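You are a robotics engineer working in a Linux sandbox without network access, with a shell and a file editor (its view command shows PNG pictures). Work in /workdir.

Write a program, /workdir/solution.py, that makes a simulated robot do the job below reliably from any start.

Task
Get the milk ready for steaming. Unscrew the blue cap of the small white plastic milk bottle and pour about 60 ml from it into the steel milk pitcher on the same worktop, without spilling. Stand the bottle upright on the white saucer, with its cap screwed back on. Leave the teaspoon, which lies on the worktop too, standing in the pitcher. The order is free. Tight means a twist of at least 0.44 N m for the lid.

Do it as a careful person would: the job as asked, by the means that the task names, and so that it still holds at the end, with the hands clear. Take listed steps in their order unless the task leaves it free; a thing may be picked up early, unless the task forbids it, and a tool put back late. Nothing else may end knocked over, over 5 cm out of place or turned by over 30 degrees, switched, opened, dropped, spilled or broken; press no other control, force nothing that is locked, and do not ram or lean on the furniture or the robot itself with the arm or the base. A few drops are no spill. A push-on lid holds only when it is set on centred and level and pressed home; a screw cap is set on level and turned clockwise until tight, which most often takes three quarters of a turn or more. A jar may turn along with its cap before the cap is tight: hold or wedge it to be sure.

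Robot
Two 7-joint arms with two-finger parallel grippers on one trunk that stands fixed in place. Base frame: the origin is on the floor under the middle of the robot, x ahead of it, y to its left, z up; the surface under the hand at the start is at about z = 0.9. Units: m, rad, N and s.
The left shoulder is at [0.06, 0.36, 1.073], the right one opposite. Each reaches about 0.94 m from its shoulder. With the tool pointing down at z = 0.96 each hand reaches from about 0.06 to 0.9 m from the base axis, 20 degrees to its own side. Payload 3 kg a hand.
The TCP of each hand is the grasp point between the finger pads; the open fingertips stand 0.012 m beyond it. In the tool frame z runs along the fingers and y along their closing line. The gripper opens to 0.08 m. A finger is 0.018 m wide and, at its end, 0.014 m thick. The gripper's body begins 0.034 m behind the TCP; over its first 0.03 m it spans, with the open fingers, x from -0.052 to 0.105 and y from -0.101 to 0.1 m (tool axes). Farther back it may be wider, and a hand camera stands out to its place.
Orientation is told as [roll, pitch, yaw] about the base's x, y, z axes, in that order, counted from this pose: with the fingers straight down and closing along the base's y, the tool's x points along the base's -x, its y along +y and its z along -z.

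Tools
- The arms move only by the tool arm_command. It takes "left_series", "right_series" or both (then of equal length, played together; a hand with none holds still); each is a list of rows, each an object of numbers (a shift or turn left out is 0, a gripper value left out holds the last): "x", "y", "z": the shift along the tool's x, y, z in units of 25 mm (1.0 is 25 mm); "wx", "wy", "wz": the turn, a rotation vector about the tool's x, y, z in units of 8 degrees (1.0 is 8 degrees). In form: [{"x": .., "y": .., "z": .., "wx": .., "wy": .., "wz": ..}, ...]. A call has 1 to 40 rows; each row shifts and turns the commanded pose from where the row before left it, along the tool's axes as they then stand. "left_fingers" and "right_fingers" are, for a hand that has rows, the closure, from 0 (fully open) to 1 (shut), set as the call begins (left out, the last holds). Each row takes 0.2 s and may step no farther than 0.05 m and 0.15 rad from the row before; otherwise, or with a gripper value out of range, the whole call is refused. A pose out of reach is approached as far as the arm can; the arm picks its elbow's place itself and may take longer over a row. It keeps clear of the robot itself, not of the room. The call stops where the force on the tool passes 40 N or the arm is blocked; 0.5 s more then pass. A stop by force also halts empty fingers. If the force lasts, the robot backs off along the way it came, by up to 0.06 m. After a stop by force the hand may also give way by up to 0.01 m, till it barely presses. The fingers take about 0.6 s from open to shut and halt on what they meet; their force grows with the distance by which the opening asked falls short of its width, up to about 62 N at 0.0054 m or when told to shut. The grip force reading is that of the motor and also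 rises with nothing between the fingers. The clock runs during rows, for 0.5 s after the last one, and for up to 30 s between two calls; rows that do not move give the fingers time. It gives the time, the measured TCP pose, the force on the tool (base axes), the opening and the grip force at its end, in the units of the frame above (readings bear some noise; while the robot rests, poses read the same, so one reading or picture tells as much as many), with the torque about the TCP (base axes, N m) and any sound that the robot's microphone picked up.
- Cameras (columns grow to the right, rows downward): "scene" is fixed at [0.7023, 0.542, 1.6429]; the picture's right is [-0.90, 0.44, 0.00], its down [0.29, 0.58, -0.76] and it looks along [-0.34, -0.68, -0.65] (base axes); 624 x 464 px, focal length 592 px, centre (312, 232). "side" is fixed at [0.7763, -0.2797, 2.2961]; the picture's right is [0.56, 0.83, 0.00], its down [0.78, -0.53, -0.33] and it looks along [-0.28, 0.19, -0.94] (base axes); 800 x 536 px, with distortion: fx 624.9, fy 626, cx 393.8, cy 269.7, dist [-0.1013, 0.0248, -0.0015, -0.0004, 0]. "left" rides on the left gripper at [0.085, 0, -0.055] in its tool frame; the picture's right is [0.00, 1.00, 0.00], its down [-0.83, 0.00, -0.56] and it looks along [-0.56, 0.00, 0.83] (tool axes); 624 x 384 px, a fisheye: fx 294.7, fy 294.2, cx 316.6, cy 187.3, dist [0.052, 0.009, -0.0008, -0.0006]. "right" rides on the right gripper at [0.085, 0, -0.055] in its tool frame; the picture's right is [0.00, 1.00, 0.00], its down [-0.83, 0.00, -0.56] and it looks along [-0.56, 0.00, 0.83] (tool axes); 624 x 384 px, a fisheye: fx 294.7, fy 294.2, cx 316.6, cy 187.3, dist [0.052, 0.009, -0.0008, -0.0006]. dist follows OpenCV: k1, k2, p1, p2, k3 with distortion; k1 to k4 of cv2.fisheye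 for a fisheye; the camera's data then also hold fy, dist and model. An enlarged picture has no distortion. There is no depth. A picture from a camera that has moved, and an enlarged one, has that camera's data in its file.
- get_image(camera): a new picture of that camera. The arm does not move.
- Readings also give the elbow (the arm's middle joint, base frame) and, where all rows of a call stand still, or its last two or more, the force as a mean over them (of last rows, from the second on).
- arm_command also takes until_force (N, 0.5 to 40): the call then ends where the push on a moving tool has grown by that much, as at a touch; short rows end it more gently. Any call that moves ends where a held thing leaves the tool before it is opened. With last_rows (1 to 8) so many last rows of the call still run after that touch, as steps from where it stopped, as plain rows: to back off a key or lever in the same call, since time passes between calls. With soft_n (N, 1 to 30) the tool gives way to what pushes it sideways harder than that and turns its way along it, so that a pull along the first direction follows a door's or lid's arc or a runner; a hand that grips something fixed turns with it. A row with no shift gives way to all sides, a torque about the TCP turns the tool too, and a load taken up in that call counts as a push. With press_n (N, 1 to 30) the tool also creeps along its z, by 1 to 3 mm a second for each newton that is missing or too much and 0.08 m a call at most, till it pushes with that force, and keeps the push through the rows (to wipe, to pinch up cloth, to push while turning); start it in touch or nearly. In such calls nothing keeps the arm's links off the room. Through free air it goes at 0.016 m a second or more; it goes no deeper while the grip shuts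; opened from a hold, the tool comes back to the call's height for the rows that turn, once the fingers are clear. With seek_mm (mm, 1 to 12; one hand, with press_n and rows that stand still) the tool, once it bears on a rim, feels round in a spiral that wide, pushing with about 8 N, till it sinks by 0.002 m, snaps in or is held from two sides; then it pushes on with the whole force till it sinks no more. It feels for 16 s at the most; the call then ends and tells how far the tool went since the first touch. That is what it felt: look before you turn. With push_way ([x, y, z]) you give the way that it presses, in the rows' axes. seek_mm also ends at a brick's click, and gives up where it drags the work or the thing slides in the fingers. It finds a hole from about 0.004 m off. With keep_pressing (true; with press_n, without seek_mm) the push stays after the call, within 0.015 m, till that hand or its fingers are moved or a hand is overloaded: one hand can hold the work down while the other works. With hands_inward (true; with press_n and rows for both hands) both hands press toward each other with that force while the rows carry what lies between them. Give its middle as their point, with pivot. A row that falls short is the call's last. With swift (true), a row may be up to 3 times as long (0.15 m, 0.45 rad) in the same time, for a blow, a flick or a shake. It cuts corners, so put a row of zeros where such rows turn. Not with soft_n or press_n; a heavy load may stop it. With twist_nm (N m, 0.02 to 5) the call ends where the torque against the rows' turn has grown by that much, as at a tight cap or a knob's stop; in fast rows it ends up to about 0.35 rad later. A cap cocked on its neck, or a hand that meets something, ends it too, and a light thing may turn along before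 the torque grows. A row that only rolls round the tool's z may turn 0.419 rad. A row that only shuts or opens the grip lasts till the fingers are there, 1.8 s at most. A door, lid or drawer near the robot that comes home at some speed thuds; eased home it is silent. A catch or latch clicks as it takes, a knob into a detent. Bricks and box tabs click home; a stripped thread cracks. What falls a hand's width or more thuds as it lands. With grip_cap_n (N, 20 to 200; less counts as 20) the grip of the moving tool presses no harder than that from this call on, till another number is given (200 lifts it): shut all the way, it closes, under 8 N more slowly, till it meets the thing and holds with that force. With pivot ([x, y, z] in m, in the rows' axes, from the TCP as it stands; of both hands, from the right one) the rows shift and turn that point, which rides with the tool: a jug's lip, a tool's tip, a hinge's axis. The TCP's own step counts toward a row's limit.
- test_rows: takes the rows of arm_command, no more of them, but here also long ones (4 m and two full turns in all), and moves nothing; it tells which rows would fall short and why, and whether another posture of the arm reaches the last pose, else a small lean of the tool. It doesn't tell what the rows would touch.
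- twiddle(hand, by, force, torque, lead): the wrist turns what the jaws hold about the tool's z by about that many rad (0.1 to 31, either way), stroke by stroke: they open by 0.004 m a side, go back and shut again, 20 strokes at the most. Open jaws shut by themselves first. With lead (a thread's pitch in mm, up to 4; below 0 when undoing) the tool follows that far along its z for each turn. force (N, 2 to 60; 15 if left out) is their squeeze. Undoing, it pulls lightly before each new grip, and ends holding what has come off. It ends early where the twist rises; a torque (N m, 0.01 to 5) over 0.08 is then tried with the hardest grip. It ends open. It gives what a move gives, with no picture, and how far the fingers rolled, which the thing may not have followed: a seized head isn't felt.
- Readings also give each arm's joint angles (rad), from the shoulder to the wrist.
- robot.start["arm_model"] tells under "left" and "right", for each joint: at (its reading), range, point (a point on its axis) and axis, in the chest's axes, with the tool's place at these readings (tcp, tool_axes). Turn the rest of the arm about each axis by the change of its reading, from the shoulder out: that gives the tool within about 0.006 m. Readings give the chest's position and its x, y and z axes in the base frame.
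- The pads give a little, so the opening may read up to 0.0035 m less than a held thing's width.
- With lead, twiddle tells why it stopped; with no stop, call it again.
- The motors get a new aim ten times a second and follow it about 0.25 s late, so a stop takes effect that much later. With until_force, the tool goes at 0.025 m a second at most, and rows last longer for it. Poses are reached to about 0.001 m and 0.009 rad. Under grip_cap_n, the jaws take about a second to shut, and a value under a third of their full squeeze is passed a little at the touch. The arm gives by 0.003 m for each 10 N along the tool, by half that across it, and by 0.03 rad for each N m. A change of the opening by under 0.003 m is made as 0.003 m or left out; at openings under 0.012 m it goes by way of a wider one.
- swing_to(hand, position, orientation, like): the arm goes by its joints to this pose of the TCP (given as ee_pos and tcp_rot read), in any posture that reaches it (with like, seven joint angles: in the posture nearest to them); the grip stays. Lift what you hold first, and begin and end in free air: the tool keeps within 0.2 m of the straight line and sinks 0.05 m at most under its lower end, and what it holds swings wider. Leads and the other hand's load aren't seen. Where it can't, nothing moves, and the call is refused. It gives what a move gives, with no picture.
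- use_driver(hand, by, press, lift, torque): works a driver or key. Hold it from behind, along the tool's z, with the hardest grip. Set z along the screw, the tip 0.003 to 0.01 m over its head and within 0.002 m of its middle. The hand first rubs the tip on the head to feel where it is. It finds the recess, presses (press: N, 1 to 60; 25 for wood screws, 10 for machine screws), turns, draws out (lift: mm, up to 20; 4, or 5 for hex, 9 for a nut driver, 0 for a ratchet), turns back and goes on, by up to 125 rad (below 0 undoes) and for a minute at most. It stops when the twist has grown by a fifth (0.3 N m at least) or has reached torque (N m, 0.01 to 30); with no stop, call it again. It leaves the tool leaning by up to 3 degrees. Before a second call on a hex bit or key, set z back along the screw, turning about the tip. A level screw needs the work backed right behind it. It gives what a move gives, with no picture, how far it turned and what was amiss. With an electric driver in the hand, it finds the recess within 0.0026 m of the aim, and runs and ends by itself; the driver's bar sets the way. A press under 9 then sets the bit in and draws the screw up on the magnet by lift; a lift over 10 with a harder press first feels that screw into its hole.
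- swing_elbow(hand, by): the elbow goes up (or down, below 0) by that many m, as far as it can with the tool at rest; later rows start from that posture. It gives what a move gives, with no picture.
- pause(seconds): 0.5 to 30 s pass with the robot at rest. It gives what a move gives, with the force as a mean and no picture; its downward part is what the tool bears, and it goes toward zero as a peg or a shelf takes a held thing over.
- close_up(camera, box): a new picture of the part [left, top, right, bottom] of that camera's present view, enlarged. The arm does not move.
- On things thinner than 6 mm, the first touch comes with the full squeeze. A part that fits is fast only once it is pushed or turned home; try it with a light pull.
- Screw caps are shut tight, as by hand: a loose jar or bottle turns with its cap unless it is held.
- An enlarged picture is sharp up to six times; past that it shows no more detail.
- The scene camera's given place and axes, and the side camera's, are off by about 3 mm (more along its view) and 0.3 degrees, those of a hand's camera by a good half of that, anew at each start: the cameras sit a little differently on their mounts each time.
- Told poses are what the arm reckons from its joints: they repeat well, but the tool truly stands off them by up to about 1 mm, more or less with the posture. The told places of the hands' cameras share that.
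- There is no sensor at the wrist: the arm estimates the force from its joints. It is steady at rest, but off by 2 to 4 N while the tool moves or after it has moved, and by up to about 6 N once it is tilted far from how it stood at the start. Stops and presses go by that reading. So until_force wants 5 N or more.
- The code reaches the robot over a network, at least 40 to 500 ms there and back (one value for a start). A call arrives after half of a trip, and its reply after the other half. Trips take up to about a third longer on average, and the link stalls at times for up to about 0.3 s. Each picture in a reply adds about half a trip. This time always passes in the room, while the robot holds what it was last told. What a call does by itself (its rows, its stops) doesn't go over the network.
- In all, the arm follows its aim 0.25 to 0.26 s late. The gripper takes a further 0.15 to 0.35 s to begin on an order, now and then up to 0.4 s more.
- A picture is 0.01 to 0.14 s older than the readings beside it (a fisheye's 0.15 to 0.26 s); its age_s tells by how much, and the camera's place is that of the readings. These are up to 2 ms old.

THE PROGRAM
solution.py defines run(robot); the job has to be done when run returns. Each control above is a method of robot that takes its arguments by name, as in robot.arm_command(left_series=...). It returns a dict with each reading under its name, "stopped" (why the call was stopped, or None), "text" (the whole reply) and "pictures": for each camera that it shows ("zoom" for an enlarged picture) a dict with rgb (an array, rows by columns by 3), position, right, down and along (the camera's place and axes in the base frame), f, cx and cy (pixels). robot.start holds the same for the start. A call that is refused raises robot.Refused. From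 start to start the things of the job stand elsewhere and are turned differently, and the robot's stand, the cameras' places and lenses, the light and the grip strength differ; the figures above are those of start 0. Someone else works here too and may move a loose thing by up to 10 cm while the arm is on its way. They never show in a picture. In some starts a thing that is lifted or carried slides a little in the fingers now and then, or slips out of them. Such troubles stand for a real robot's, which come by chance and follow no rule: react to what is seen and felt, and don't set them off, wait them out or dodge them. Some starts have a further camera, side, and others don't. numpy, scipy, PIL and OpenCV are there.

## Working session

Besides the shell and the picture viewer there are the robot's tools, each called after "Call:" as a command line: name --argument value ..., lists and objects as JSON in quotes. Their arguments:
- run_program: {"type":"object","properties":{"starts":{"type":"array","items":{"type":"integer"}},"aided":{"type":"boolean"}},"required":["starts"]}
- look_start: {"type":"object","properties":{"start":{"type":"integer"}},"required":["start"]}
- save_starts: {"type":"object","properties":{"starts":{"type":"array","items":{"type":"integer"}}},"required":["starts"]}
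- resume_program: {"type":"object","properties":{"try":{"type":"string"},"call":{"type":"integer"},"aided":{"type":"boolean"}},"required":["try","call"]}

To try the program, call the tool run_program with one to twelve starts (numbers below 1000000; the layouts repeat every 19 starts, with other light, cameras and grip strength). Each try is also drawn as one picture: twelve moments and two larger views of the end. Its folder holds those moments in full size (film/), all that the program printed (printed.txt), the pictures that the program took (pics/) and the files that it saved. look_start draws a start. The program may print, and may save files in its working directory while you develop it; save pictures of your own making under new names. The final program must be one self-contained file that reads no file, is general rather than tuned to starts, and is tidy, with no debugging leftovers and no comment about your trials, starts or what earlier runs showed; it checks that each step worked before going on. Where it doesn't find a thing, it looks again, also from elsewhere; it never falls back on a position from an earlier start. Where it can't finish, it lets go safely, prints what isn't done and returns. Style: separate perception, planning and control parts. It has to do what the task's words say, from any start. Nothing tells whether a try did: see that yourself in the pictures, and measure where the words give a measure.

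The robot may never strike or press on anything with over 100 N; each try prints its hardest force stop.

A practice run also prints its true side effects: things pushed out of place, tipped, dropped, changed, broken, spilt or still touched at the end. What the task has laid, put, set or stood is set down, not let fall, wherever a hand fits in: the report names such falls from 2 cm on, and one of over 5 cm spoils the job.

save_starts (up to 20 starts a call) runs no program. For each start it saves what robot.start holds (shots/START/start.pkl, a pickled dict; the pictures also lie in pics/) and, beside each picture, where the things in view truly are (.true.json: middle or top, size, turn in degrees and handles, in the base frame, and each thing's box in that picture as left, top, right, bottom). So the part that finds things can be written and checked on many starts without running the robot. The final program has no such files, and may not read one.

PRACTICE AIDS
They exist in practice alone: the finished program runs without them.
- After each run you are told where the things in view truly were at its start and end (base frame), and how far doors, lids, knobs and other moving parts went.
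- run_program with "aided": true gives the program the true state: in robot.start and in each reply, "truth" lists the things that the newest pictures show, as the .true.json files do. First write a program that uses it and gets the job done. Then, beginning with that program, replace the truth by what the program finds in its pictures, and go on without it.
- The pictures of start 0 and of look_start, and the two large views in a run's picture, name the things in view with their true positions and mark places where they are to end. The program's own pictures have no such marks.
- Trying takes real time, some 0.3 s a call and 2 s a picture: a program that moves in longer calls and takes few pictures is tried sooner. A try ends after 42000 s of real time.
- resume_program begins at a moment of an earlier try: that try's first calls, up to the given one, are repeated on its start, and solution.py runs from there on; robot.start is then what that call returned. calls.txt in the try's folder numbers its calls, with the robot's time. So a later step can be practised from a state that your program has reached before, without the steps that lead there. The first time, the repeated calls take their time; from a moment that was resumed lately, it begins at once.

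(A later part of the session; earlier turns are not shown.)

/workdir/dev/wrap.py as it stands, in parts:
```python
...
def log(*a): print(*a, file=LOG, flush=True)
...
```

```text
truly, at the end (base frame, m): milk bottle middle [0.714, -0.177, 0.987], turned 173.0 degrees; milk pitcher middle [0.543, -0.085, 0.948], turned 113.0 degrees; saucer middle [0.714, -0.177, 0.909], turned 90.0 degrees; teaspoon middle [0.542, -0.061, 0.967], turned -130.0 degrees; syrup cap middle [0.403, -0.619, 1.202], turned 130.0 degrees; hopper lid middle [0.51, 0.656, 1.222], turned 25.0 degrees; chocolate syrup lid middle [0.338, -0.484, 1.104], turned to 163.0 degrees (shut 0.0, open 165.0); power button middle [0.545, 0.455, 1.164], slid to -0.0 (shut 0.0, open 0.002); espresso button middle [0.571, 0.467, 1.164], slid to -0.0 (shut 0.0, open 0.002); long coffee button middle [0.596, 0.479, 1.164], slid to -0.0 (shut 0.0, open 0.002); rinse button middle [0.621, 0.491, 1.164], slid to -0.0 (shut 0.0, open 0.002); steam wand middle [0.521, 0.375, 1.104], turned to 42.0 degrees (shut 0.0, open 65.0); steam dial middle [0.587, 0.465, 1.123], turned to 0.0 degrees (shut 0.0, open -60.0); syrup bottle middle [0.403, -0.619, 1.054], turned 130.0 degrees; coffee machine middle [0.528, 0.593, 1.063], turned 25.0 degrees; chocolate syrup bottle middle [0.357, -0.523, 1.003], turned 116.0 degrees
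truly, parts that move: chocolate syrup lid turns from 0 (shut) to 165 (open) degrees: 163 at the start, 163 to 163 on the way, 163 at the end; steam wand turns from 0 (shut) to 65 (open) degrees: 42 at the start, 42 to 42 on the way, 42 at the end; power button slides from 0 (shut) to 2 (open) mm: -0 at the start, -0 to -0 on the way, -0 at the end; espresso button slides from 0 (shut) to 2 (open) mm: -0 at the start, -0 to -0 on the way, -0 at the end; long coffee button slides from 0 (shut) to 2 (open) mm: -0 at the start, -0 to -0 on the way, -0 at the end; steam dial turns from 0 (shut) to -60 (open) degrees: 0 at the start, 0 to 0 on the way, 0 at the end; rinse button slides from 0 (shut) to 2 (open) mm: -0 at the start, -0 to -0 on the way, -0 at the end; top island drawer slides from 0 (shut) to 420 (open) mm: 0 at the start, 0 to 0 on the way, 0 at the end

start 104: the program ran to its end; ended at 450 s after 196 calls; force stops 0; side effects: none; picture: runs/020_start104/film.png
truly, at the start (base frame, m): milk bottle middle [0.466, -0.132, 0.976], turned -86.0 degrees; milk pitcher middle [0.532, 0.04, 0.948], turned 150.0 degrees; saucer middle [0.735, -0.116, 0.909], turned 135.0 degrees; teaspoon middle [0.699, 0.195, 0.907], turned -150.0 degrees; steam wand middle [0.521, 0.425, 1.104], turned to 42.0 degrees (shut 0.0, open 65.0); syrup cap middle [0.403, -0.569, 1.202], turned 130.0 degrees; power button middle [0.545, 0.505, 1.164], slid to -0.0 (shut 0.0, open 0.002); chocolate syrup lid middle [0.338, -0.434, 1.104], turned to 163.0 degrees (shut 0.0, open 165.0); espresso button middle [0.571, 0.517, 1.164], slid to -0.0 (shut 0.0, open 0.002); lid middle [0.466, -0.132, 1.048], turned -86.0 degrees; long coffee button middle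 [0.596, 0.529, 1.164], slid to -0.0 (shut 0.0, open 0.002); steam dial middle [0.587, 0.515, 1.123], turned to 0.0 degrees (shut 0.0, open -60.0); stemmed glass middle [0.405, -0.365, 0.981], turned 90.0 degrees; rinse button middle [0.622, 0.54, 1.164], slid to -0.0 (shut 0.0, open 0.002); shot glass middle [0.561, -0.409, 0.934], turned 20.0 degrees; shot glass middle [0.513, -0.48, 0.934], turned 130.0 degrees
truly, at the end (base frame, m): milk bottle middle [0.735, -0.116, 0.987], turned -145.0 degrees; milk pitcher middle [0.532, 0.04, 0.948], turned 150.0 degrees; saucer middle [0.735, -0.116, 0.909], turned 135.0 degrees; teaspoon middle [0.524, 0.04, 0.967], turned 125.0 degrees; syrup cap middle [0.403, -0.569, 1.202], turned 130.0 degrees; chocolate syrup lid middle [0.338, -0.434, 1.104], turned to 163.0 degrees (shut 0.0, open 165.0); steam wand middle [0.521, 0.425, 1.104], turned to 42.0 degrees (shut 0.0, open 65.0); syrup bottle middle [0.403, -0.569, 1.054], turned 130.0 degrees; chocolate syrup bottle middle [0.357, -0.473, 1.003], turned 116.0 degrees; coffee bean bag middle [0.527, -0.665, 1.002]; coffee machine middle [0.528, 0.643, 1.063], turned 25.0 degrees; stemmed glass middle [0.405, -0.365, 0.981], turned 90.0 degrees; water tank middle [0.464, 0.605, 1.0], turned 25.0 degrees
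truly, parts that move: steam wand turns from 0 (shut) to 65 (open) degrees: 42 at the start, 42 to 42 on the way, 42 at the end; power button slides from 0 (shut) to 2 (open) mm: -0 at the start, -0 to -0 on the way, -0 at the end; chocolate syrup lid turns from 0 (shut) to 165 (open) degrees: 163 at the start, 163 to 163 on the way, 163 at the end; espresso button slides from 0 (shut) to 2 (open) mm: -0 at the start, -0 to -0 on the way, -0 at the end; long coffee button slides from 0 (shut) to 2 (open) mm: -0 at the start, -0 to -0 on the way, -0 at the end; steam dial turns from 0 (shut) to -60 (open) degrees: 0 at the start, 0 to 0 on the way, 0 at the end; rinse button slides from 0 (shut) to 2 (open) mm: -0 at the start, -0 to -0 on the way, -0 at the end; top island drawer slides from 0 (shut) to 420 (open) mm: 0 at the start, 0 to 0 on the way, 0 at the end

start 105: the program ran to its end; ended at 342 s after 171 calls; force stops 0; side effects: none; picture: runs/020_start105/film.png
truly, at the start (base frame, m): milk bottle middle [0.421, -0.175, 0.976], turned 50.0 degrees; milk pitcher middle [0.352, 0.053, 0.948], turned 105.0 degrees; saucer middle [0.696, -0.012, 0.909], turned 88.0 degrees; teaspoon middle [0.573, 0.096, 0.907], turned 62.0 degrees; lid middle [0.421, -0.175, 1.048], turned 50.0 degrees; steam wand middle [0.521, 0.425, 1.104], turned to 42.0 degrees (shut 0.0, open 65.0); chocolate syrup lid middle [0.338, -0.434, 1.104], turned to 163.0 degrees (shut 0.0, open 165.0); stemmed glass middle [0.405, -0.365, 0.981], turned 90.0 degrees; shot glass middle [0.561, -0.409, 0.934], turned 20.0 degrees; syrup cap middle [0.403, -0.569, 1.202], turned 130.0 degrees; power button middle [0.545, 0.505, 1.164], slid to -0.0 (shut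 0.0, open 0.002); espresso button middle [0.571, 0.517, 1.164], slid to -0.0 (shut 0.0, open 0.002); shot glass middle [0.513, -0.48, 0.934], turned 130.0 degrees; steam dial middle [0.587, 0.515, 1.123], turned to 0.0 degrees (shut 0.0, open -60.0); long coffee button middle [0.596, 0.529, 1.164], slid to -0.0 (shut 0.0, open 0.002); chocolate syrup bottle middle [0.357, -0.473, 1.003], turned 116.0 degrees
truly, at the end (base frame, m): milk bottle middle [0.696, -0.012, 0.987], turned 19.0 degrees; milk pitcher middle [0.352, 0.053, 0.948], turned 105.0 degrees; saucer middle [0.696, -0.012, 0.909], turned 87.0 degrees; teaspoon middle [0.342, 0.06, 0.967], turned 54.0 degrees; syrup cap middle [0.403, -0.569, 1.202], turned 130.0 degrees; power button middle [0.545, 0.505, 1.164], slid to -0.0 (shut 0.0, open 0.002); chocolate syrup lid middle [0.338, -0.434, 1.104], turned to 163.0 degrees (shut 0.0, open 165.0); espresso button middle [0.571, 0.517, 1.164], slid to -0.0 (shut 0.0, open 0.002); hopper lid middle [0.51, 0.706, 1.222], turned 25.0 degrees; long coffee button middle [0.596, 0.529, 1.164], slid to -0.0 (shut 0.0, open 0.002); steam wand middle [0.521, 0.425, 1.104], turned to 42.0 degrees (shut 0.0, open 65.0); rinse button middle [0.621, 0.541, 1.164], slid to -0.0 (shut 0.0, open 0.002); steam dial middle [0.587, 0.515, 1.123], turned to 0.0 degrees (shut 0.0, open -60.0); syrup bottle middle [0.403, -0.569, 1.054], turned 130.0 degrees; chocolate syrup bottle middle [0.357, -0.473, 1.003], turned 116.0 degrees; coffee bean bag middle [0.527, -0.665, 1.002]
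truly, parts that move: steam wand turns from 0 (shut) to 65 (open) degrees: 42 at the start, 42 to 42 on the way, 42 at the end; chocolate syrup lid turns from 0 (shut) to 165 (open) degrees: 163 at the start, 163 to 163 on the way, 163 at the end; power button slides from 0 (shut) to 2 (open) mm: -0 at the start, -0 to -0 on the way, -0 at the end; espresso button slides from 0 (shut) to 2 (open) mm: -0 at the start, -0 to -0 on the way, -0 at the end; steam dial turns from 0 (shut) to -60 (open) degrees: 0 at the start, 0 to 0 on the way, 0 at the end; long coffee button slides from 0 (shut) to 2 (open) mm: -0 at the start, -0 to -0 on the way, -0 at the end; rinse button slides from 0 (shut) to 2 (open) mm: -0 at the start, -0 to -0 on the way, -0 at the end; top island drawer slides from 0 (shut) to 420 (open) mm: 0 at the start, 0 to 0 on the way, 0 at the end

start 106: the program ran to its end; ended at 418 s after 215 calls; force stops 0; side effects: none; picture: runs/020_start106/film.png
truly, at the start (base frame, m): milk bottle middle [0.461, -0.197, 0.976], turned -159.0 degrees; milk pitcher middle [0.386, 0.019, 0.948], turned -177.0 degrees; saucer middle [0.713, -0.251, 0.909], turned -156.0 degrees; teaspoon middle [0.588, 0.205, 0.907], turned 11.0 degrees; lid middle [0.461, -0.197, 1.048], turned -160.0 degrees; chocolate syrup lid middle [0.338, -0.484, 1.104], turned to 163.0 degrees (shut 0.0, open 165.0); syrup cap middle [0.403, -0.619, 1.202], turned 130.0 degrees; stemmed glass middle [0.405, -0.415, 0.981], turned 90.0 degrees; steam wand middle [0.521, 0.375, 1.104], turned to 42.0 degrees (shut 0.0, open 65.0); shot glass middle [0.561, -0.459, 0.934], turned 20.0 degrees; power button middle [0.545, 0.455, 1.164], slid to -0.0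 (shut 0.0, open 0.002); chocolate syrup bottle middle [0.357, -0.523, 1.003], turned 116.0 degrees; espresso button middle [0.571, 0.467, 1.164], slid to -0.0 (shut 0.0, open 0.002); shot glass middle [0.513, -0.53, 0.934], turned 130.0 degrees; syrup bottle middle [0.403, -0.619, 1.054], turned 130.0 degrees; long coffee button middle [0.596, 0.479, 1.164], slid to -0.0 (shut 0.0, open 0.002)
truly, at the end (base frame, m): milk bottle middle [0.713, -0.251, 0.987], turned 142.0 degrees; milk pitcher middle [0.386, 0.019, 0.948], turned -177.0 degrees; saucer middle [0.713, -0.251, 0.909], turned -156.0 degrees; teaspoon middle [0.375, 0.009, 0.967], turned 112.0 degrees; syrup cap middle [0.403, -0.619, 1.202], turned 130.0 degrees; hopper lid middle [0.51, 0.656, 1.222], turned 25.0 degrees; chocolate syrup lid middle [0.338, -0.484, 1.104], turned to 163.0 degrees (shut 0.0, open 165.0); power button middle [0.545, 0.455, 1.164], slid to -0.0 (shut 0.0, open 0.002); espresso button middle [0.571, 0.467, 1.164], slid to -0.0 (shut 0.0, open 0.002); long coffee button middle [0.596, 0.479, 1.164], slid to -0.0 (shut 0.0, open 0.002); rinse button middle [0.622, 0.49, 1.164], slid to -0.0 (shut 0.0, open 0.002); steam wand middle [0.521, 0.375, 1.104], turned to 42.0 degrees (shut 0.0, open 65.0); steam dial middle [0.587, 0.465, 1.123], turned to 0.0 degrees (shut 0.0, open -60.0); syrup bottle middle [0.403, -0.619, 1.054], turned 130.0 degrees; coffee machine middle [0.528, 0.593, 1.063], turned 25.0 degrees; chocolate syrup bottle middle [0.357, -0.523, 1.003], turned 116.0 degrees
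truly, parts that move: chocolate syrup lid turns from 0 (shut) to 165 (open) degrees: 163 at the start, 163 to 163 on the way, 163 at the end; steam wand turns from 0 (shut) to 65 (open) degrees: 42 at the start, 42 to 42 on the way, 42 at the end; power button slides from 0 (shut) to 2 (open) mm: -0 at the start, -0 to -0 on the way, -0 at the end; espresso button slides from 0 (shut) to 2 (open) mm: -0 at the start, -0 to -0 on the way, -0 at the end; long coffee button slides from 0 (shut) to 2 (open) mm: -0 at the start, -0 to -0 on the way, -0 at the end; steam dial turns from 0 (shut) to -60 (open) degrees: 0 at the start, 0 to 0 on the way, 0 at the end; rinse button slides from 0 (shut) to 2 (open) mm: -0 at the start, -0 to -0 on the way, -0 at the end; top island drawer slides from 0 (shut) to 420 (open) mm: 0 at the start, 0 to 0 on the way, 0 at the end
Trouble: the right hand did not get where it was sent (stopped in row 5 (right hand): the held thing left the tool; the commanded pose is now the measured one)

start 107: the program ran to its end; ended at 408 s after 195 calls; force stops 0; side effects: none; picture: runs/020_start107/film.png
truly, at the start (base frame, m): milk bottle middle [0.507, -0.151, 0.976], turned -96.0 degrees; milk pitcher middle [0.622, -0.026, 0.948], turned -3.0 degrees; saucer middle [0.648, -0.237, 0.909], turned -66.0 degrees; teaspoon middle [0.632, 0.158, 0.907], turned 131.0 degrees; steam wand middle [0.521, 0.325, 1.104], turned to 42.0 degrees (shut 0.0, open 65.0); lid middle [0.507, -0.151, 1.048], turned -96.0 degrees; power button middle [0.545, 0.405, 1.164], slid to -0.0 (shut 0.0, open 0.002); espresso button middle [0.571, 0.417, 1.164], slid to -0.0 (shut 0.0, open 0.002); long coffee button middle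 [0.596, 0.429, 1.164], slid to -0.0 (shut 0.0, open 0.002); steam dial middle [0.587, 0.415, 1.123], turned to 0.0 degrees (shut 0.0, open -60.0); rinse button middle [0.622, 0.44, 1.164], slid to -0.0 (shut 0.0, open 0.002); chocolate syrup lid middle [0.338, -0.534, 1.104], turned to 163.0 degrees (shut 0.0, open 165.0); stemmed glass middle [0.405, -0.465, 0.981], turned 90.0 degrees; shot glass middle [0.561, -0.509, 0.934], turned 20.0 degrees
truly, at the end (base frame, m): milk bottle middle [0.648, -0.237, 0.987], turned -174.0 degrees; milk pitcher middle [0.622, -0.026, 0.948], turned -3.0 degrees; saucer middle [0.648, -0.237, 0.909], turned -66.0 degrees; teaspoon middle [0.645, -0.021, 0.967], turned -130.0 degrees; syrup cap middle [0.403, -0.669, 1.202], turned 130.0 degrees; hopper lid middle [0.51, 0.606, 1.222], turned 25.0 degrees; chocolate syrup lid middle [0.338, -0.534, 1.104], turned to 163.0 degrees (shut 0.0, open 165.0); power button middle [0.545, 0.405, 1.164], slid to -0.0 (shut 0.0, open 0.002); espresso button middle [0.571, 0.417, 1.164], slid to -0.0 (shut 0.0, open 0.002); long coffee button middle [0.596, 0.429, 1.164], slid to -0.0 (shut 0.0, open 0.002); rinse button middle [0.622, 0.44, 1.164], slid to -0.0 (shut 0.0, open 0.002); steam dial middle [0.587, 0.415, 1.123], turned to 0.0 degrees (shut 0.0, open -60.0); steam wand middle [0.521, 0.325, 1.104], turned to 42.0 degrees (shut 0.0, open 65.0); coffee machine middle [0.528, 0.543, 1.063], turned 25.0 degrees; syrup bottle middle [0.403, -0.669, 1.054], turned 130.0 degrees; chocolate syrup bottle middle [0.357, -0.573, 1.003], turned 116.0 degrees
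truly, parts that move: steam wand turns from 0 (shut) to 65 (open) degrees: 42 at the start, 42 to 42 on the way, 42 at the end; power button slides from 0 (shut) to 2 (open) mm: -0 at the start, -0 to -0 on the way, -0 at the end; espresso button slides from 0 (shut) to 2 (open) mm: -0 at the start, -0 to -0 on the way, -0 at the end; long coffee button slides from 0 (shut) to 2 (open) mm: -0 at the start, -0 to -0 on the way, -0 at the end; steam dial turns from 0 (shut) to -60 (open) degrees: 0 at the start, 0 to 0 on the way, 0 at the end; rinse button slides from 0 (shut) to 2 (open) mm: -0 at the start, -0 to -0 on the way, -0 at the end; chocolate syrup lid turns from 0 (shut) to 165 (open) degrees: 163 at the start, 163 to 163 on the way, 163 at the end

start 108: the program ran to its end; ended at 392 s after 189 calls; force stops 0; side effects: none; picture: runs/020_start108/film.png
truly, at the start (base frame, m): milk bottle middle [0.396, -0.109, 0.976], turned -170.0 degrees; milk pitcher middle [0.526, 0.114, 0.948], turned -123.0 degrees; saucer middle [0.59, -0.063, 0.909], turned 86.0 degrees; teaspoon middle [0.677, 0.125, 0.907], turned 44.0 degrees; steam wand middle [0.471, 0.375, 1.104], turned to 42.0 degrees (shut 0.0, open 65.0); power button middle [0.495, 0.455, 1.164], slid to -0.0 (shut 0.0, open 0.002); espresso button middle [0.521, 0.467, 1.164], slid to -0.0 (shut 0.0, open 0.002); long coffee button middle [0.546, 0.479, 1.164], slid to -0.0 (shut 0.0, open 0.002); steam dial middle [0.537, 0.465, 1.123], turned to 0.0 degrees (shut 0.0, open -60.0); rinse button middle [0.572, 0.49, 1.164], slid to -0.0 (shut 0.0, open 0.002); lid middle [0.396, -0.109, 1.048], turned -170.0 degrees; drip grid middle [0.556, 0.423, 0.932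], turned 25.0 degrees; water tank middle [0.414, 0.555, 1.0], turned 25.0 degrees; drip tray middle [0.543, 0.451, 0.916], turned 25.0 degrees; grounds drawer middle [0.563, 0.585, 1.0], turned 25.0 degrees; coffee machine middle [0.478, 0.593, 1.063], turned 25.0 degrees
truly, at the end (base frame, m): milk bottle middle [0.59, -0.064, 0.987], turned 172.0 degrees; milk pitcher middle [0.526, 0.114, 0.948], turned -123.0 degrees; saucer middle [0.59, -0.063, 0.909], turned 86.0 degrees; teaspoon middle [0.506, 0.1, 0.967], turned 11.0 degrees; syrup cap middle [0.353, -0.619, 1.202], turned 130.0 degrees; chocolate syrup lid middle [0.288, -0.484, 1.104], turned to 163.0 degrees (shut 0.0, open 165.0); steam wand middle [0.471, 0.375, 1.104], turned to 42.0 degrees (shut 0.0, open 65.0); syrup bottle middle [0.353, -0.619, 1.054], turned 130.0 degrees; coffee machine middle [0.478, 0.593, 1.063], turned 25.0 degrees; chocolate syrup bottle middle [0.307, -0.523, 1.003], turned 116.0 degrees; coffee bean bag middle [0.477, -0.715, 1.002]; stemmed glass middle [0.355, -0.415, 0.981], turned 90.0 degrees; water tank middle [0.414, 0.555, 1.0], turned 25.0 degrees; shot glass middle [0.463, -0.53, 0.934], turned 130.0 degrees
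truly, parts that move: steam wand turns from 0 (shut) to 65 (open) degrees: 42 at the start, 42 to 42 on the way, 42 at the end; power button slides from 0 (shut) to 2 (open) mm: -0 at the start, -0 to -0 on the way, -0 at the end; espresso button slides from 0 (shut) to 2 (open) mm: -0 at the start, -0 to -0 on the way, -0 at the end; long coffee button slides from 0 (shut) to 2 (open) mm: -0 at the start, -0 to -0 on the way, -0 at the end; steam dial turns from 0 (shut) to -60 (open) degrees: 0 at the start, 0 to 0 on the way, 0 at the end; rinse button slides from 0 (shut) to 2 (open) mm: -0 at the start, -0 to -0 on the way, -0 at the end; chocolate syrup lid turns from 0 (shut) to 165 (open) degrees: 163 at the start, 163 to 163 on the way, 163 at the end

start 109: the program ran to its end; ended at 475 s after 221 calls; force stops 0; side effects: none; picture: runs/020_start109/film.png
truly, at the start (base frame, m): milk bottle middle [0.436, -0.166, 0.976], turned 88.0 degrees; milk pitcher middle [0.387, 0.159, 0.948], turned 111.0 degrees; saucer middle [0.69, -0.126, 0.909], turned 7.0 degrees; teaspoon middle [0.872, 0.172, 0.907], turned -52.0 degrees; steam wand middle [0.521, 0.375, 1.104], turned to 42.0 degrees (shut 0.0, open 65.0); power button middle [0.545, 0.455, 1.164], slid to -0.0 (shut 0.0, open 0.002); lid middle [0.436, -0.166, 1.048], turned 88.0 degrees; espresso button middle [0.571, 0.467, 1.164], slid to -0.0 (shut 0.0, open 0.002); steam dial middle [0.587, 0.465, 1.123], turned to 0.0 degrees (shut 0.0, open -60.0); long coffee button middle [0.596, 0.479, 1.164], slid to -0.0 (shut 0.0, open 0.002); rinse button middle [0.621, 0.491, 1.164], slid to -0.0 (shut 0.0, open 0.002); chocolate syrup lid middle [0.338, -0.484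, 1.104], turned to 163.0 degrees (shut 0.0, open 165.0); syrup cap middle [0.403, -0.619, 1.202], turned 130.0 degrees; stemmed glass middle [0.405, -0.415, 0.981], turned 90.0 degrees; shot glass middle [0.561, -0.459, 0.934], turned 20.0 degrees; shot glass middle [0.513, -0.53, 0.934], turned 130.0 degrees
truly, at the end (base frame, m): milk bottle middle [0.69, -0.126, 0.987], turned 52.0 degrees; milk pitcher middle [0.387, 0.159, 0.948], turned 111.0 degrees; saucer middle [0.69, -0.126, 0.909], turned 7.0 degrees; teaspoon middle [0.384, 0.184, 0.967], turned -98.0 degrees; syrup cap middle [0.403, -0.619, 1.202], turned 130.0 degrees; hopper lid middle [0.51, 0.656, 1.222], turned 25.0 degrees; chocolate syrup lid middle [0.338, -0.484, 1.104], turned to 163.0 degrees (shut 0.0, open 165.0); power button middle [0.545, 0.455, 1.164], slid to -0.0 (shut 0.0, open 0.002); espresso button middle [0.571, 0.467, 1.164], slid to -0.0 (shut 0.0, open 0.002); long coffee button middle [0.596, 0.479, 1.164], slid to -0.0 (shut 0.0, open 0.002); rinse button middle [0.621, 0.491, 1.164], slid to -0.0 (shut 0.0, open 0.002); steam wand middle [0.521, 0.375, 1.104], turned to 42.0 degrees (shut 0.0, open 65.0); steam dial middle [0.587, 0.465, 1.123], turned to 0.0 degrees (shut 0.0, open -60.0); syrup bottle middle [0.403, -0.619, 1.054], turned 130.0 degrees; coffee machine middle [0.528, 0.593, 1.063], turned 25.0 degrees; chocolate syrup bottle middle [0.357, -0.523, 1.003], turned 116.0 degrees
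truly, parts that move: steam wand turns from 0 (shut) to 65 (open) degrees: 42 at the start, 42 to 42 on the way, 42 at the end; power button slides from 0 (shut) to 2 (open) mm: -0 at the start, -0 to -0 on the way, -0 at the end; espresso button slides from 0 (shut) to 2 (open) mm: -0 at the start, -0 to -0 on the way, -0 at the end; steam dial turns from 0 (shut) to -60 (open) degrees: 0 at the start, 0 to 0 on the way, 0 at the end; long coffee button slides from 0 (shut) to 2 (open) mm: -0 at the start, -0 to -0 on the way, -0 at the end; rinse button slides from 0 (shut) to 2 (open) mm: -0 at the start, -0 to -0 on the way, -0 at the end; chocolate syrup lid turns from 0 (shut) to 165 (open) degrees: 163 at the start, 163 to 163 on the way, 163 at the end; top island drawer slides from 0 (shut) to 420 (open) mm: 0 at the start, 0 to 0 on the way, 0 at the end

start 110: the program ran to its end; ended at 420 s after 228 calls; force stops 0; side effects: none; picture: runs/020_start110/film.png
truly, at the start (base frame, m): milk bottle middle [0.613, -0.058, 0.976], turned -8.0 degrees; milk pitcher middle [0.516, 0.104, 0.948], turned 52.0 degrees; saucer middle [0.74, -0.07, 0.909], turned -103.0 degrees; teaspoon middle [0.78, 0.141, 0.907], turned 167.0 degrees; steam wand middle [0.571, 0.375, 1.104], turned to 42.0 degrees (shut 0.0, open 65.0); power button middle [0.595, 0.456, 1.164], slid to -0.0 (shut 0.0, open 0.002); espresso button middle [0.621, 0.467, 1.164], slid to -0.0 (shut 0.0, open 0.002); steam dial middle [0.637, 0.465, 1.123], turned to 0.0 degrees (shut 0.0, open -60.0); long coffee button middle [0.646, 0.479, 1.164], slid to -0.0 (shut 0.0, open 0.002); rinse button middle [0.671, 0.491, 1.164], slid to -0.0 (shut 0.0, open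 0.002); lid middle [0.613, -0.058, 1.048], turned -8.0 degrees; chocolate syrup lid middle [0.388, -0.484, 1.104], turned to 163.0 degrees (shut 0.0, open 165.0); drip grid middle [0.656, 0.423, 0.932], turned 25.0 degrees; stemmed glass middle [0.455, -0.415, 0.981], turned 90.0 degrees; syrup cap middle [0.453, -0.619, 1.202], turned 130.0 degrees; drip tray middle [0.643, 0.451, 0.916], turned 25.0 degrees
truly, at the end (base frame, m): milk bottle middle [0.74, -0.07, 0.987], turned -83.0 degrees; milk pitcher middle [0.516, 0.104, 0.948], turned 52.0 degrees; saucer middle [0.74, -0.07, 0.909], turned -103.0 degrees; teaspoon middle [0.535, 0.121, 0.967], turned -153.0 degrees; syrup cap middle [0.453, -0.619, 1.202], turned 130.0 degrees; chocolate syrup lid middle [0.388, -0.484, 1.104], turned to 163.0 degrees (shut 0.0, open 165.0); hopper lid middle [0.56, 0.656, 1.222], turned 25.0 degrees; power button middle [0.595, 0.456, 1.164], slid to -0.0 (shut 0.0, open 0.002); espresso button middle [0.621, 0.467, 1.164], slid to -0.0 (shut 0.0, open 0.002); long coffee button middle [0.646, 0.479, 1.164], slid to -0.0 (shut 0.0, open 0.002); steam wand middle [0.571, 0.375, 1.104], turned to 42.0 degrees (shut 0.0, open 65.0); syrup bottle middle [0.453, -0.619, 1.054], turned 130.0 degrees; rinse button middle [0.671, 0.491, 1.164], slid to -0.0 (shut 0.0, open 0.002); steam dial middle [0.637, 0.465, 1.123], turned to 0.0 degrees (shut 0.0, open -60.0); chocolate syrup bottle middle [0.407, -0.523, 1.003], turned 116.0 degrees; coffee machine middle [0.578, 0.593, 1.063], turned 25.0 degrees
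truly, parts that move: steam wand turns from 0 (shut) to 65 (open) degrees: 42 at the start, 42 to 42 on the way, 42 at the end; power button slides from 0 (shut) to 2 (open) mm: -0 at the start, -0 to -0 on the way, -0 at the end; espresso button slides from 0 (shut) to 2 (open) mm: -0 at the start, -0 to -0 on the way, -0 at the end; steam dial turns from 0 (shut) to -60 (open) degrees: 0 at the start, 0 to 0 on the way, 0 at the end; long coffee button slides from 0 (shut) to 2 (open) mm: -0 at the start, -0 to -0 on the way, -0 at the end; rinse button slides from 0 (shut) to 2 (open) mm: -0 at the start, -0 to -0 on the way, -0 at the end; chocolate syrup lid turns from 0 (shut) to 165 (open) degrees: 163 at the start, 163 to 163 on the way, 163 at the end

start 111: the program ran to its end; ended at 412 s after 214 calls; force stops 0; side effects: none; picture: runs/020_start111/film.png
truly, at the start (base frame, m): milk bottle middle [0.553, -0.094, 0.976], turned -108.0 degrees; milk pitcher middle [0.438, 0.192, 0.948], turned 124.0 degrees; saucer middle [0.695, -0.093, 0.909], turned -69.0 degrees; teaspoon middle [0.9, 0.065, 0.907], turned 165.0 degrees; power button middle [0.595, 0.456, 1.164], slid to -0.0 (shut 0.0, open 0.002); steam wand middle [0.571, 0.375, 1.104], turned to 42.0 degrees (shut 0.0, open 65.0); espresso button middle [0.621, 0.467, 1.164], slid to -0.0 (shut 0.0, open 0.002); lid middle [0.553, -0.094, 1.048], turned -108.0 degrees; long coffee button middle [0.646, 0.479, 1.164], slid to -0.0 (shut 0.0, open 0.002); steam dial middle [0.637, 0.465, 1.123], turned to 0.0 degrees (shut 0.0, open -60.0); rinse button middle [0.671, 0.491, 1.164], slid to -0.0 (shut 0.0, open 0.002); hopper lid middle [0.56, 0.656, 1.222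], turned 25.0 degrees; stemmed glass middle [0.455, -0.415, 0.981], turned 90.0 degrees; chocolate syrup lid middle [0.388, -0.484, 1.104], turned to 163.0 degrees (shut 0.0, open 165.0); drip grid middle [0.656, 0.423, 0.932], turned 25.0 degrees; water tank middle [0.514, 0.555, 1.0], turned 25.0 degrees
truly, at the end (base frame, m): milk bottle middle [0.695, -0.093, 0.987], turned -151.0 degrees; milk pitcher middle [0.438, 0.192, 0.948], turned 124.0 degrees; saucer middle [0.695, -0.093, 0.909], turned -69.0 degrees; teaspoon middle [0.437, 0.212, 0.968], turned -144.0 degrees; syrup cap middle [0.453, -0.619, 1.202], turned 130.0 degrees; chocolate syrup lid middle [0.388, -0.484, 1.104], turned to 163.0 degrees (shut 0.0, open 165.0); hopper lid middle [0.56, 0.656, 1.222], turned 25.0 degrees; power button middle [0.595, 0.456, 1.164], slid to -0.0 (shut 0.0, open 0.002); espresso button middle [0.621, 0.467, 1.164], slid to -0.0 (shut 0.0, open 0.002); long coffee button middle [0.646, 0.479, 1.164], slid to -0.0 (shut 0.0, open 0.002); syrup bottle middle [0.453, -0.619, 1.054], turned 130.0 degrees; steam wand middle [0.571, 0.375, 1.104], turned to 42.0 degrees (shut 0.0, open 65.0); rinse button middle [0.671, 0.491, 1.164], slid to -0.0 (shut 0.0, open 0.002); steam dial middle [0.637, 0.465, 1.123], turned to 0.0 degrees (shut 0.0, open -60.0); chocolate syrup bottle middle [0.407, -0.523, 1.003], turned 116.0 degrees; coffee machine middle [0.578, 0.593, 1.063], turned 25.0 degrees
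truly, parts that move: power button slides from 0 (shut) to 2 (open) mm: -0 at the start, -0 to -0 on the way, -0 at the end; steam wand turns from 0 (shut) to 65 (open) degrees: 42 at the start, 42 to 42 on the way, 42 at the end; espresso button slides from 0 (shut) to 2 (open) mm: -0 at the start, -0 to -0 on the way, -0 at the end; long coffee button slides from 0 (shut) to 2 (open) mm: -0 at the start, -0 to -0 on the way, -0 at the end; steam dial turns from 0 (shut) to -60 (open) degrees: 0 at the start, 0 to 0 on the way, 0 at the end; rinse button slides from 0 (shut) to 2 (open) mm: -0 at the start, -0 to -0 on the way, -0 at the end; chocolate syrup lid turns from 0 (shut) to 165 (open) degrees: 163 at the start, 163 to 163 on the way, 163 at the end; top island drawer slides from 0 (shut) to 420 (open) mm: 0 at the start, 0 to 0 on the way, 0 at the end
```

```bash
cd /workdir/dev && cat > sumr.sh <<'E'
#!/bin/bash
for d in /workdir/runs/$1_start*; do
 a=$(grep " level" $d/log.txt | awk 'NR==1{f=$4; l0=$2} {l=$4; if(m==""||$6<m)m=$6} END{printf "level0 %s poured %.1f minfit %s n %d", l0, l-f, m, NR}')
 t=$(grep -A1 "twiddle.*by: 14" $d/log.txt | grep "fingers rolled" | sed 's/.*fingers rolled.: \([0-9.]*\).*/\1/' | tr '\n' ' ')
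 c=$(grep "   contrast" $d/log.txt | awk '{printf "%.2f ", $2}')
 echo "$(basename $d) $a rolled $t contrast $c troubles $(grep -c TROUBLE $d/log.txt)"
done
E
chmod +x sumr.sh; ./sumr.sh 020; grep -n -B12 -A6 TROUBLE ../runs/020_start102/log.txt | cut -c1-230
```

```text
020_start100 level0 49.4 poured 60.9 minfit 0.69 n 17 rolled 4.346  contrast 1.77  troubles 0
020_start101 level0 48.3 poured 58.6 minfit 0.55 n 14 rolled 4.451  contrast 1.22  troubles 0
020_start102 level0 48.8 poured 59.0 minfit 0.75 n 18 rolled 4.346  contrast 1.25  troubles 3
020_start103 level0 47.3 poured 58.0 minfit 0.59 n 11 rolled 4.869  contrast 1.88  troubles 0
020_start104 level0 48.1 poured 59.1 minfit 0.63 n 14 rolled 4.346  contrast 1.14  troubles 0
020_start105 level0 49.0 poured 57.1 minfit 0.69 n 12 rolled 4.346  contrast 2.24  troubles 0
020_start106 level0 49.3 poured 55.1 minfit 0.56 n 13 rolled 4.346  contrast 1.21  troubles 1
020_start107 level0 47.9 poured 57.0 minfit 0.57 n 13 rolled 4.346  contrast 1.50  troubles 0
020_start108 level0 48.1 poured 59.9 minfit 0.84 n 12 rolled 4.451  contrast 1.00  troubles 0
020_start109 level0 48.9 poured 57.9 minfit 0.46 n 13 rolled 4.887  contrast 1.69  troubles 0
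020_start110 level0 48.5 poured 57.8 minfit 0.56 n 18 rolled 4.346  contrast 1.41  troubles 0
020_start111 level0 48.6 poured 56.5 minfit 0.56 n 11 rolled 5.219  contrast 1.47  troubles 0
219-173 t=304.1 approach/go arm_command {left: 38} | l [0.8562, 0.1833, 1.0562] [0.002, 0.489, -2.365] F[-0.5, -1.3, -1.9] g0.07 0.1 el[0.34, 0.28, 1.22] 
220-174 t=304.1 still_there/spot get_image {camera: left} 
221-175 t=304.1 still_there/spot close_up {camera: left, box: [205, 47, 440, 282]} 
222-   refine spoon [0.8927 0.2073 0.9    1.2217] 0.6
223-176 t=306.5 lift_spoon/approach arm_command {left: 5, left_fingers: 0.558, grip_cap_n: 200} | l [0.8561, 0.1833, 1.0564] [0.002, 0.489, -2.365] F[-0.7, -1.4, -1.9] g0.0356 0.0 el[0.34, 0.28, 1.23] 
224-177 t=308.6 lift_spoon/approach arm_command {left: 8} | l [0.8832, 0.1788, 0.9401] [-0.002, 0.484, -2.339] F[-0.7, -1.8, 0.5] g0.0356 0.1 el[0.37, 0.27, 1.14] 
225-178 t=308.6 still_there/spot get_image {camera: left} 
226-179 t=308.6 still_there/spot close_up {camera: left, box: [55, 0, 503, 384]} 
227-   refine spoon [0.8996 0.1999 0.9    1.2617] 0.1
228-180 t=308.6 still_there/spot close_up {camera: left, box: [180, 0, 619, 384]} 
229-   refine spoon [0.9363 0.1727 0.9    1.1104] 0.45
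230-181 t=312.0 lift_spoon/approach arm_command {left: 8} | l [0.8591, 0.1834, 1.0561] [0.002, 0.496, -2.339] F[-0.4, -3.6, -0.5] g0.0356 0.1 el[0.34, 0.28, 1.22] 
231:   TROUBLE no clear way was found
232-182 t=314.1 attempt/recover pause {seconds: 1.5} 
233-183 t=315.8 attempt/recover arm_command {left: 6} | l [0.8192, 0.1556, 1.1359] [0.002, 0.496, -2.339] F[0.3, -2.7, -0.2] g0.0356 0.0 el[0.31, 0.27, 1.26] 
234-184 t=324.4 park/travel arm_command {left: 40} | l [0.3808, 0.4798, 1.4009] [-0.002, 0.009, -0.004] F[-1.0, -0.8, -1.9] g0.0356 0.1 el[-0.02, 0.37, 1.39] 
235-   choose None 0.1 s
236-   choose ('left', array([ 0.9348,  0.1711,  0.9219,  0.4123, -0.1745, -0.5236]), 9.15, 3) 3.6 s
237-   choose ('left', array([ 0.9348,  0.1711,  0.9219,  0.4123, -0.1745, -0.5236]), 9.15, 3) 3.3 s
--
240-189 t=333.9 still_there/spot close_up {camera: left, box: [206, 0, 475, 179]} 
241-   refine spoon [0.9339 0.1731 0.9    1.1224] 0.54
242-190 t=336.8 lift_spoon/approach arm_command {left: 5, left_fingers: 0.41, grip_cap_n: 200} | l [0.9088, 0.1801, 1.0647] [-0.197, -0.522, 0.466] F[-0.8, -4.5, -0.1] g0.0469 0.2 el[0.35, 0.29, 1.21] 
243-191 t=339.0 lift_spoon/approach arm_command {left: 8} | l [0.9328, 0.1722, 0.9468] [-0.19, -0.523, 0.482] F[0.3, -2.7, -1.3] g0.0469 0.0 el[0.37, 0.29, 1.12] 
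244-192 t=339.0 still_there/spot get_image {camera: left} 
245-193 t=339.0 still_there/spot close_up {camera: left, box: [77, 0, 592, 384]} 
246-   refine spoon [0.9317 0.1727 0.9    1.1512] 0.5
247-194 t=343.1 fetch_spoon/lift_spoon arm_command {until_force: 5.0, left: 15} | l [0.9306, 0.1704, 0.9201] [-0.19, -0.524, 0.499] F[-1.0, -5.2, 0.4] g0.0469 0.1 el[0.38, 0.28, 1.11] | STOP stopped in row 15 (left hand): the forc
248-    {'stopped in row 15 (left hand)': "the force on the tool changed by as much as was asked; the commanded pose now lies on the row's line, as far along as the tool got"} [[0.38, 0.02, 0.19]]
249-195 t=344.3 fetch_spoon/lift_spoon arm_command {left: 3} | l [0.9306, 0.1708, 0.921] [-0.192, -0.524, 0.501] F[-0.2, -4.4, -0.5] g0.0469 0.1 el[0.38, 0.28, 1.11] 
250-196 t=347.3 lift_spoon/take arm_command {left: 9, left_fingers: 1.0, grip_cap_n: 60} | l [0.9305, 0.1707, 0.9236] [-0.194, -0.525, 0.501] F[-0.5, -3.3, 3.4] g0.0 49.4 el[0.37, 0.28, 1.12] 
251-197 t=349.4 lift_spoon/take arm_command {left: 5, left_fingers: 0.375, grip_cap_n: 200} | l [0.9307, 0.1709, 0.9209] [-0.196, -0.525, 0.503] F[0.1, -3.7, -1.6] g0.0505 0.0 el[0.37, 0.28, 1.12] 
252:   TROUBLE the left hand did not get hold of the spoon
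253-198 t=351.5 attempt/recover pause {seconds: 1.5} 
254-199 t=353.3 attempt/recover arm_command {left: 6} | l [0.8838, 0.1645, 0.997] [-0.196, -0.527, 0.501] F[-0.7, -4.2, -2.2] g0.0505 0.1 el[0.34, 0.28, 1.23] 
255-200 t=360.2 park/travel arm_command {left: 32} | l [0.3813, 0.4805, 1.403] [0.0, 0.0, 0.002] F[-1.3, -1.0, -2.5] g0.0505 0.1 el[-0.02, 0.38, 1.39] 
256-   choose None 0.0 s
257-   choose ('left', array([ 0.9303,  0.1711,  0.9219,  0.4531, -0.1745, -0.5236]), 8.71, 3) 3.3 s
258-   choose ('left', array([ 0.9303,  0.1711,  0.9219,  0.4531, -0.1745, -0.5236]), 8.71, 3) 3.7 s
--
261-205 t=369.7 still_there/spot close_up {camera: left, box: [194, 0, 473, 184]} 
262-   refine spoon [0.9367 0.1746 0.9    1.048 ] 0.45
263-206 t=371.6 lift_spoon/approach arm_command {left: 5, left_fingers: 0.41, grip_cap_n: 200} | l [0.9041, 0.1756, 1.0591] [-0.191, -0.516, 0.499] F[-1.9, -3.9, 0.2] g0.0475 0.0 el[0.34, 0.29, 1.22] 
264-207 t=373.8 lift_spoon/approach arm_command {left: 8} | l [0.9349, 0.1727, 0.947] [-0.187, -0.518, 0.402] F[0.1, -1.7, 1.2] g0.0475 0.1 el[0.38, 0.29, 1.12] 
265-208 t=373.8 still_there/spot get_image {camera: left} 
266-209 t=373.8 still_there/spot close_up {camera: left, box: [81, 0, 591, 384]} 
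267-   refine spoon [0.9341 0.1718 0.9    1.    ] 0.51
268-210 t=376.2 fetch_spoon/lift_spoon arm_command {until_force: 5.0, left: 16} | l [0.9339, 0.1716, 0.9361] [-0.197, -0.522, 0.389] F[0.7, -4.3, -2.2] g0.0475 0.1 el[0.38, 0.29, 1.12] | STOP stopped in row 7 (left hand): the forc
269-    {'stopped in row 7 (left hand)': "the force on the tool changed by as much as was asked; the commanded pose now lies on the row's line, as far along as the tool got"} [[0.31, 0.15, 0.1]]
270-211 t=377.4 fetch_spoon/lift_spoon arm_command {left: 3} | l [0.9338, 0.1714, 0.9373] [-0.197, -0.522, 0.389] F[-0.3, -4.4, -1.3] g0.0475 0.1 el[0.38, 0.29, 1.12] 
271-212 t=380.4 lift_spoon/take arm_command {left: 9, left_fingers: 1.0, grip_cap_n: 60} | l [0.9337, 0.1713, 0.9373] [-0.197, -0.522, 0.389] F[-0.2, -4.4, -1.2] g0.0 36.3 el[0.38, 0.29, 1.12] 
272-213 t=382.3 lift_spoon/take arm_command {left: 5, left_fingers: 0.375, grip_cap_n: 200} | l [0.9337, 0.1713, 0.9373] [-0.197, -0.522, 0.389] F[-0.2, -4.4, -1.2] g0.0498 0.1 el[0.38, 0.29, 1.12] 
273:   TROUBLE the left hand did not get hold of the spoon
274-214 t=384.4 attempt/recover pause {seconds: 1.5} 
275-215 t=386.1 attempt/recover arm_command {left: 6} | l [0.887, 0.1719, 1.0141] [-0.197, -0.524, 0.388] F[-0.8, -4.0, 0.3] g0.0498 0.1 el[0.34, 0.29, 1.23] 
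276-216 t=392.9 park/travel arm_command {left: 31} | l [0.3821, 0.4789, 1.4033] [0.003, 0.0, -0.002] F[0.1, 0.0, -2.0] g0.0498 0.0 el[-0.02, 0.38, 1.39] 
277-   choose None 0.1 s
278-   choose ('left', array([ 0.9325,  0.1704,  0.9219,  0.3019, -0.1745, -0.5236]), 8.11, 3) 3.8 s
279-   choose ('left', array([ 0.9325,  0.1704,  0.9219,  0.3019, -0.1745, -0.5236]), 8.11, 3) 3.5 s
```

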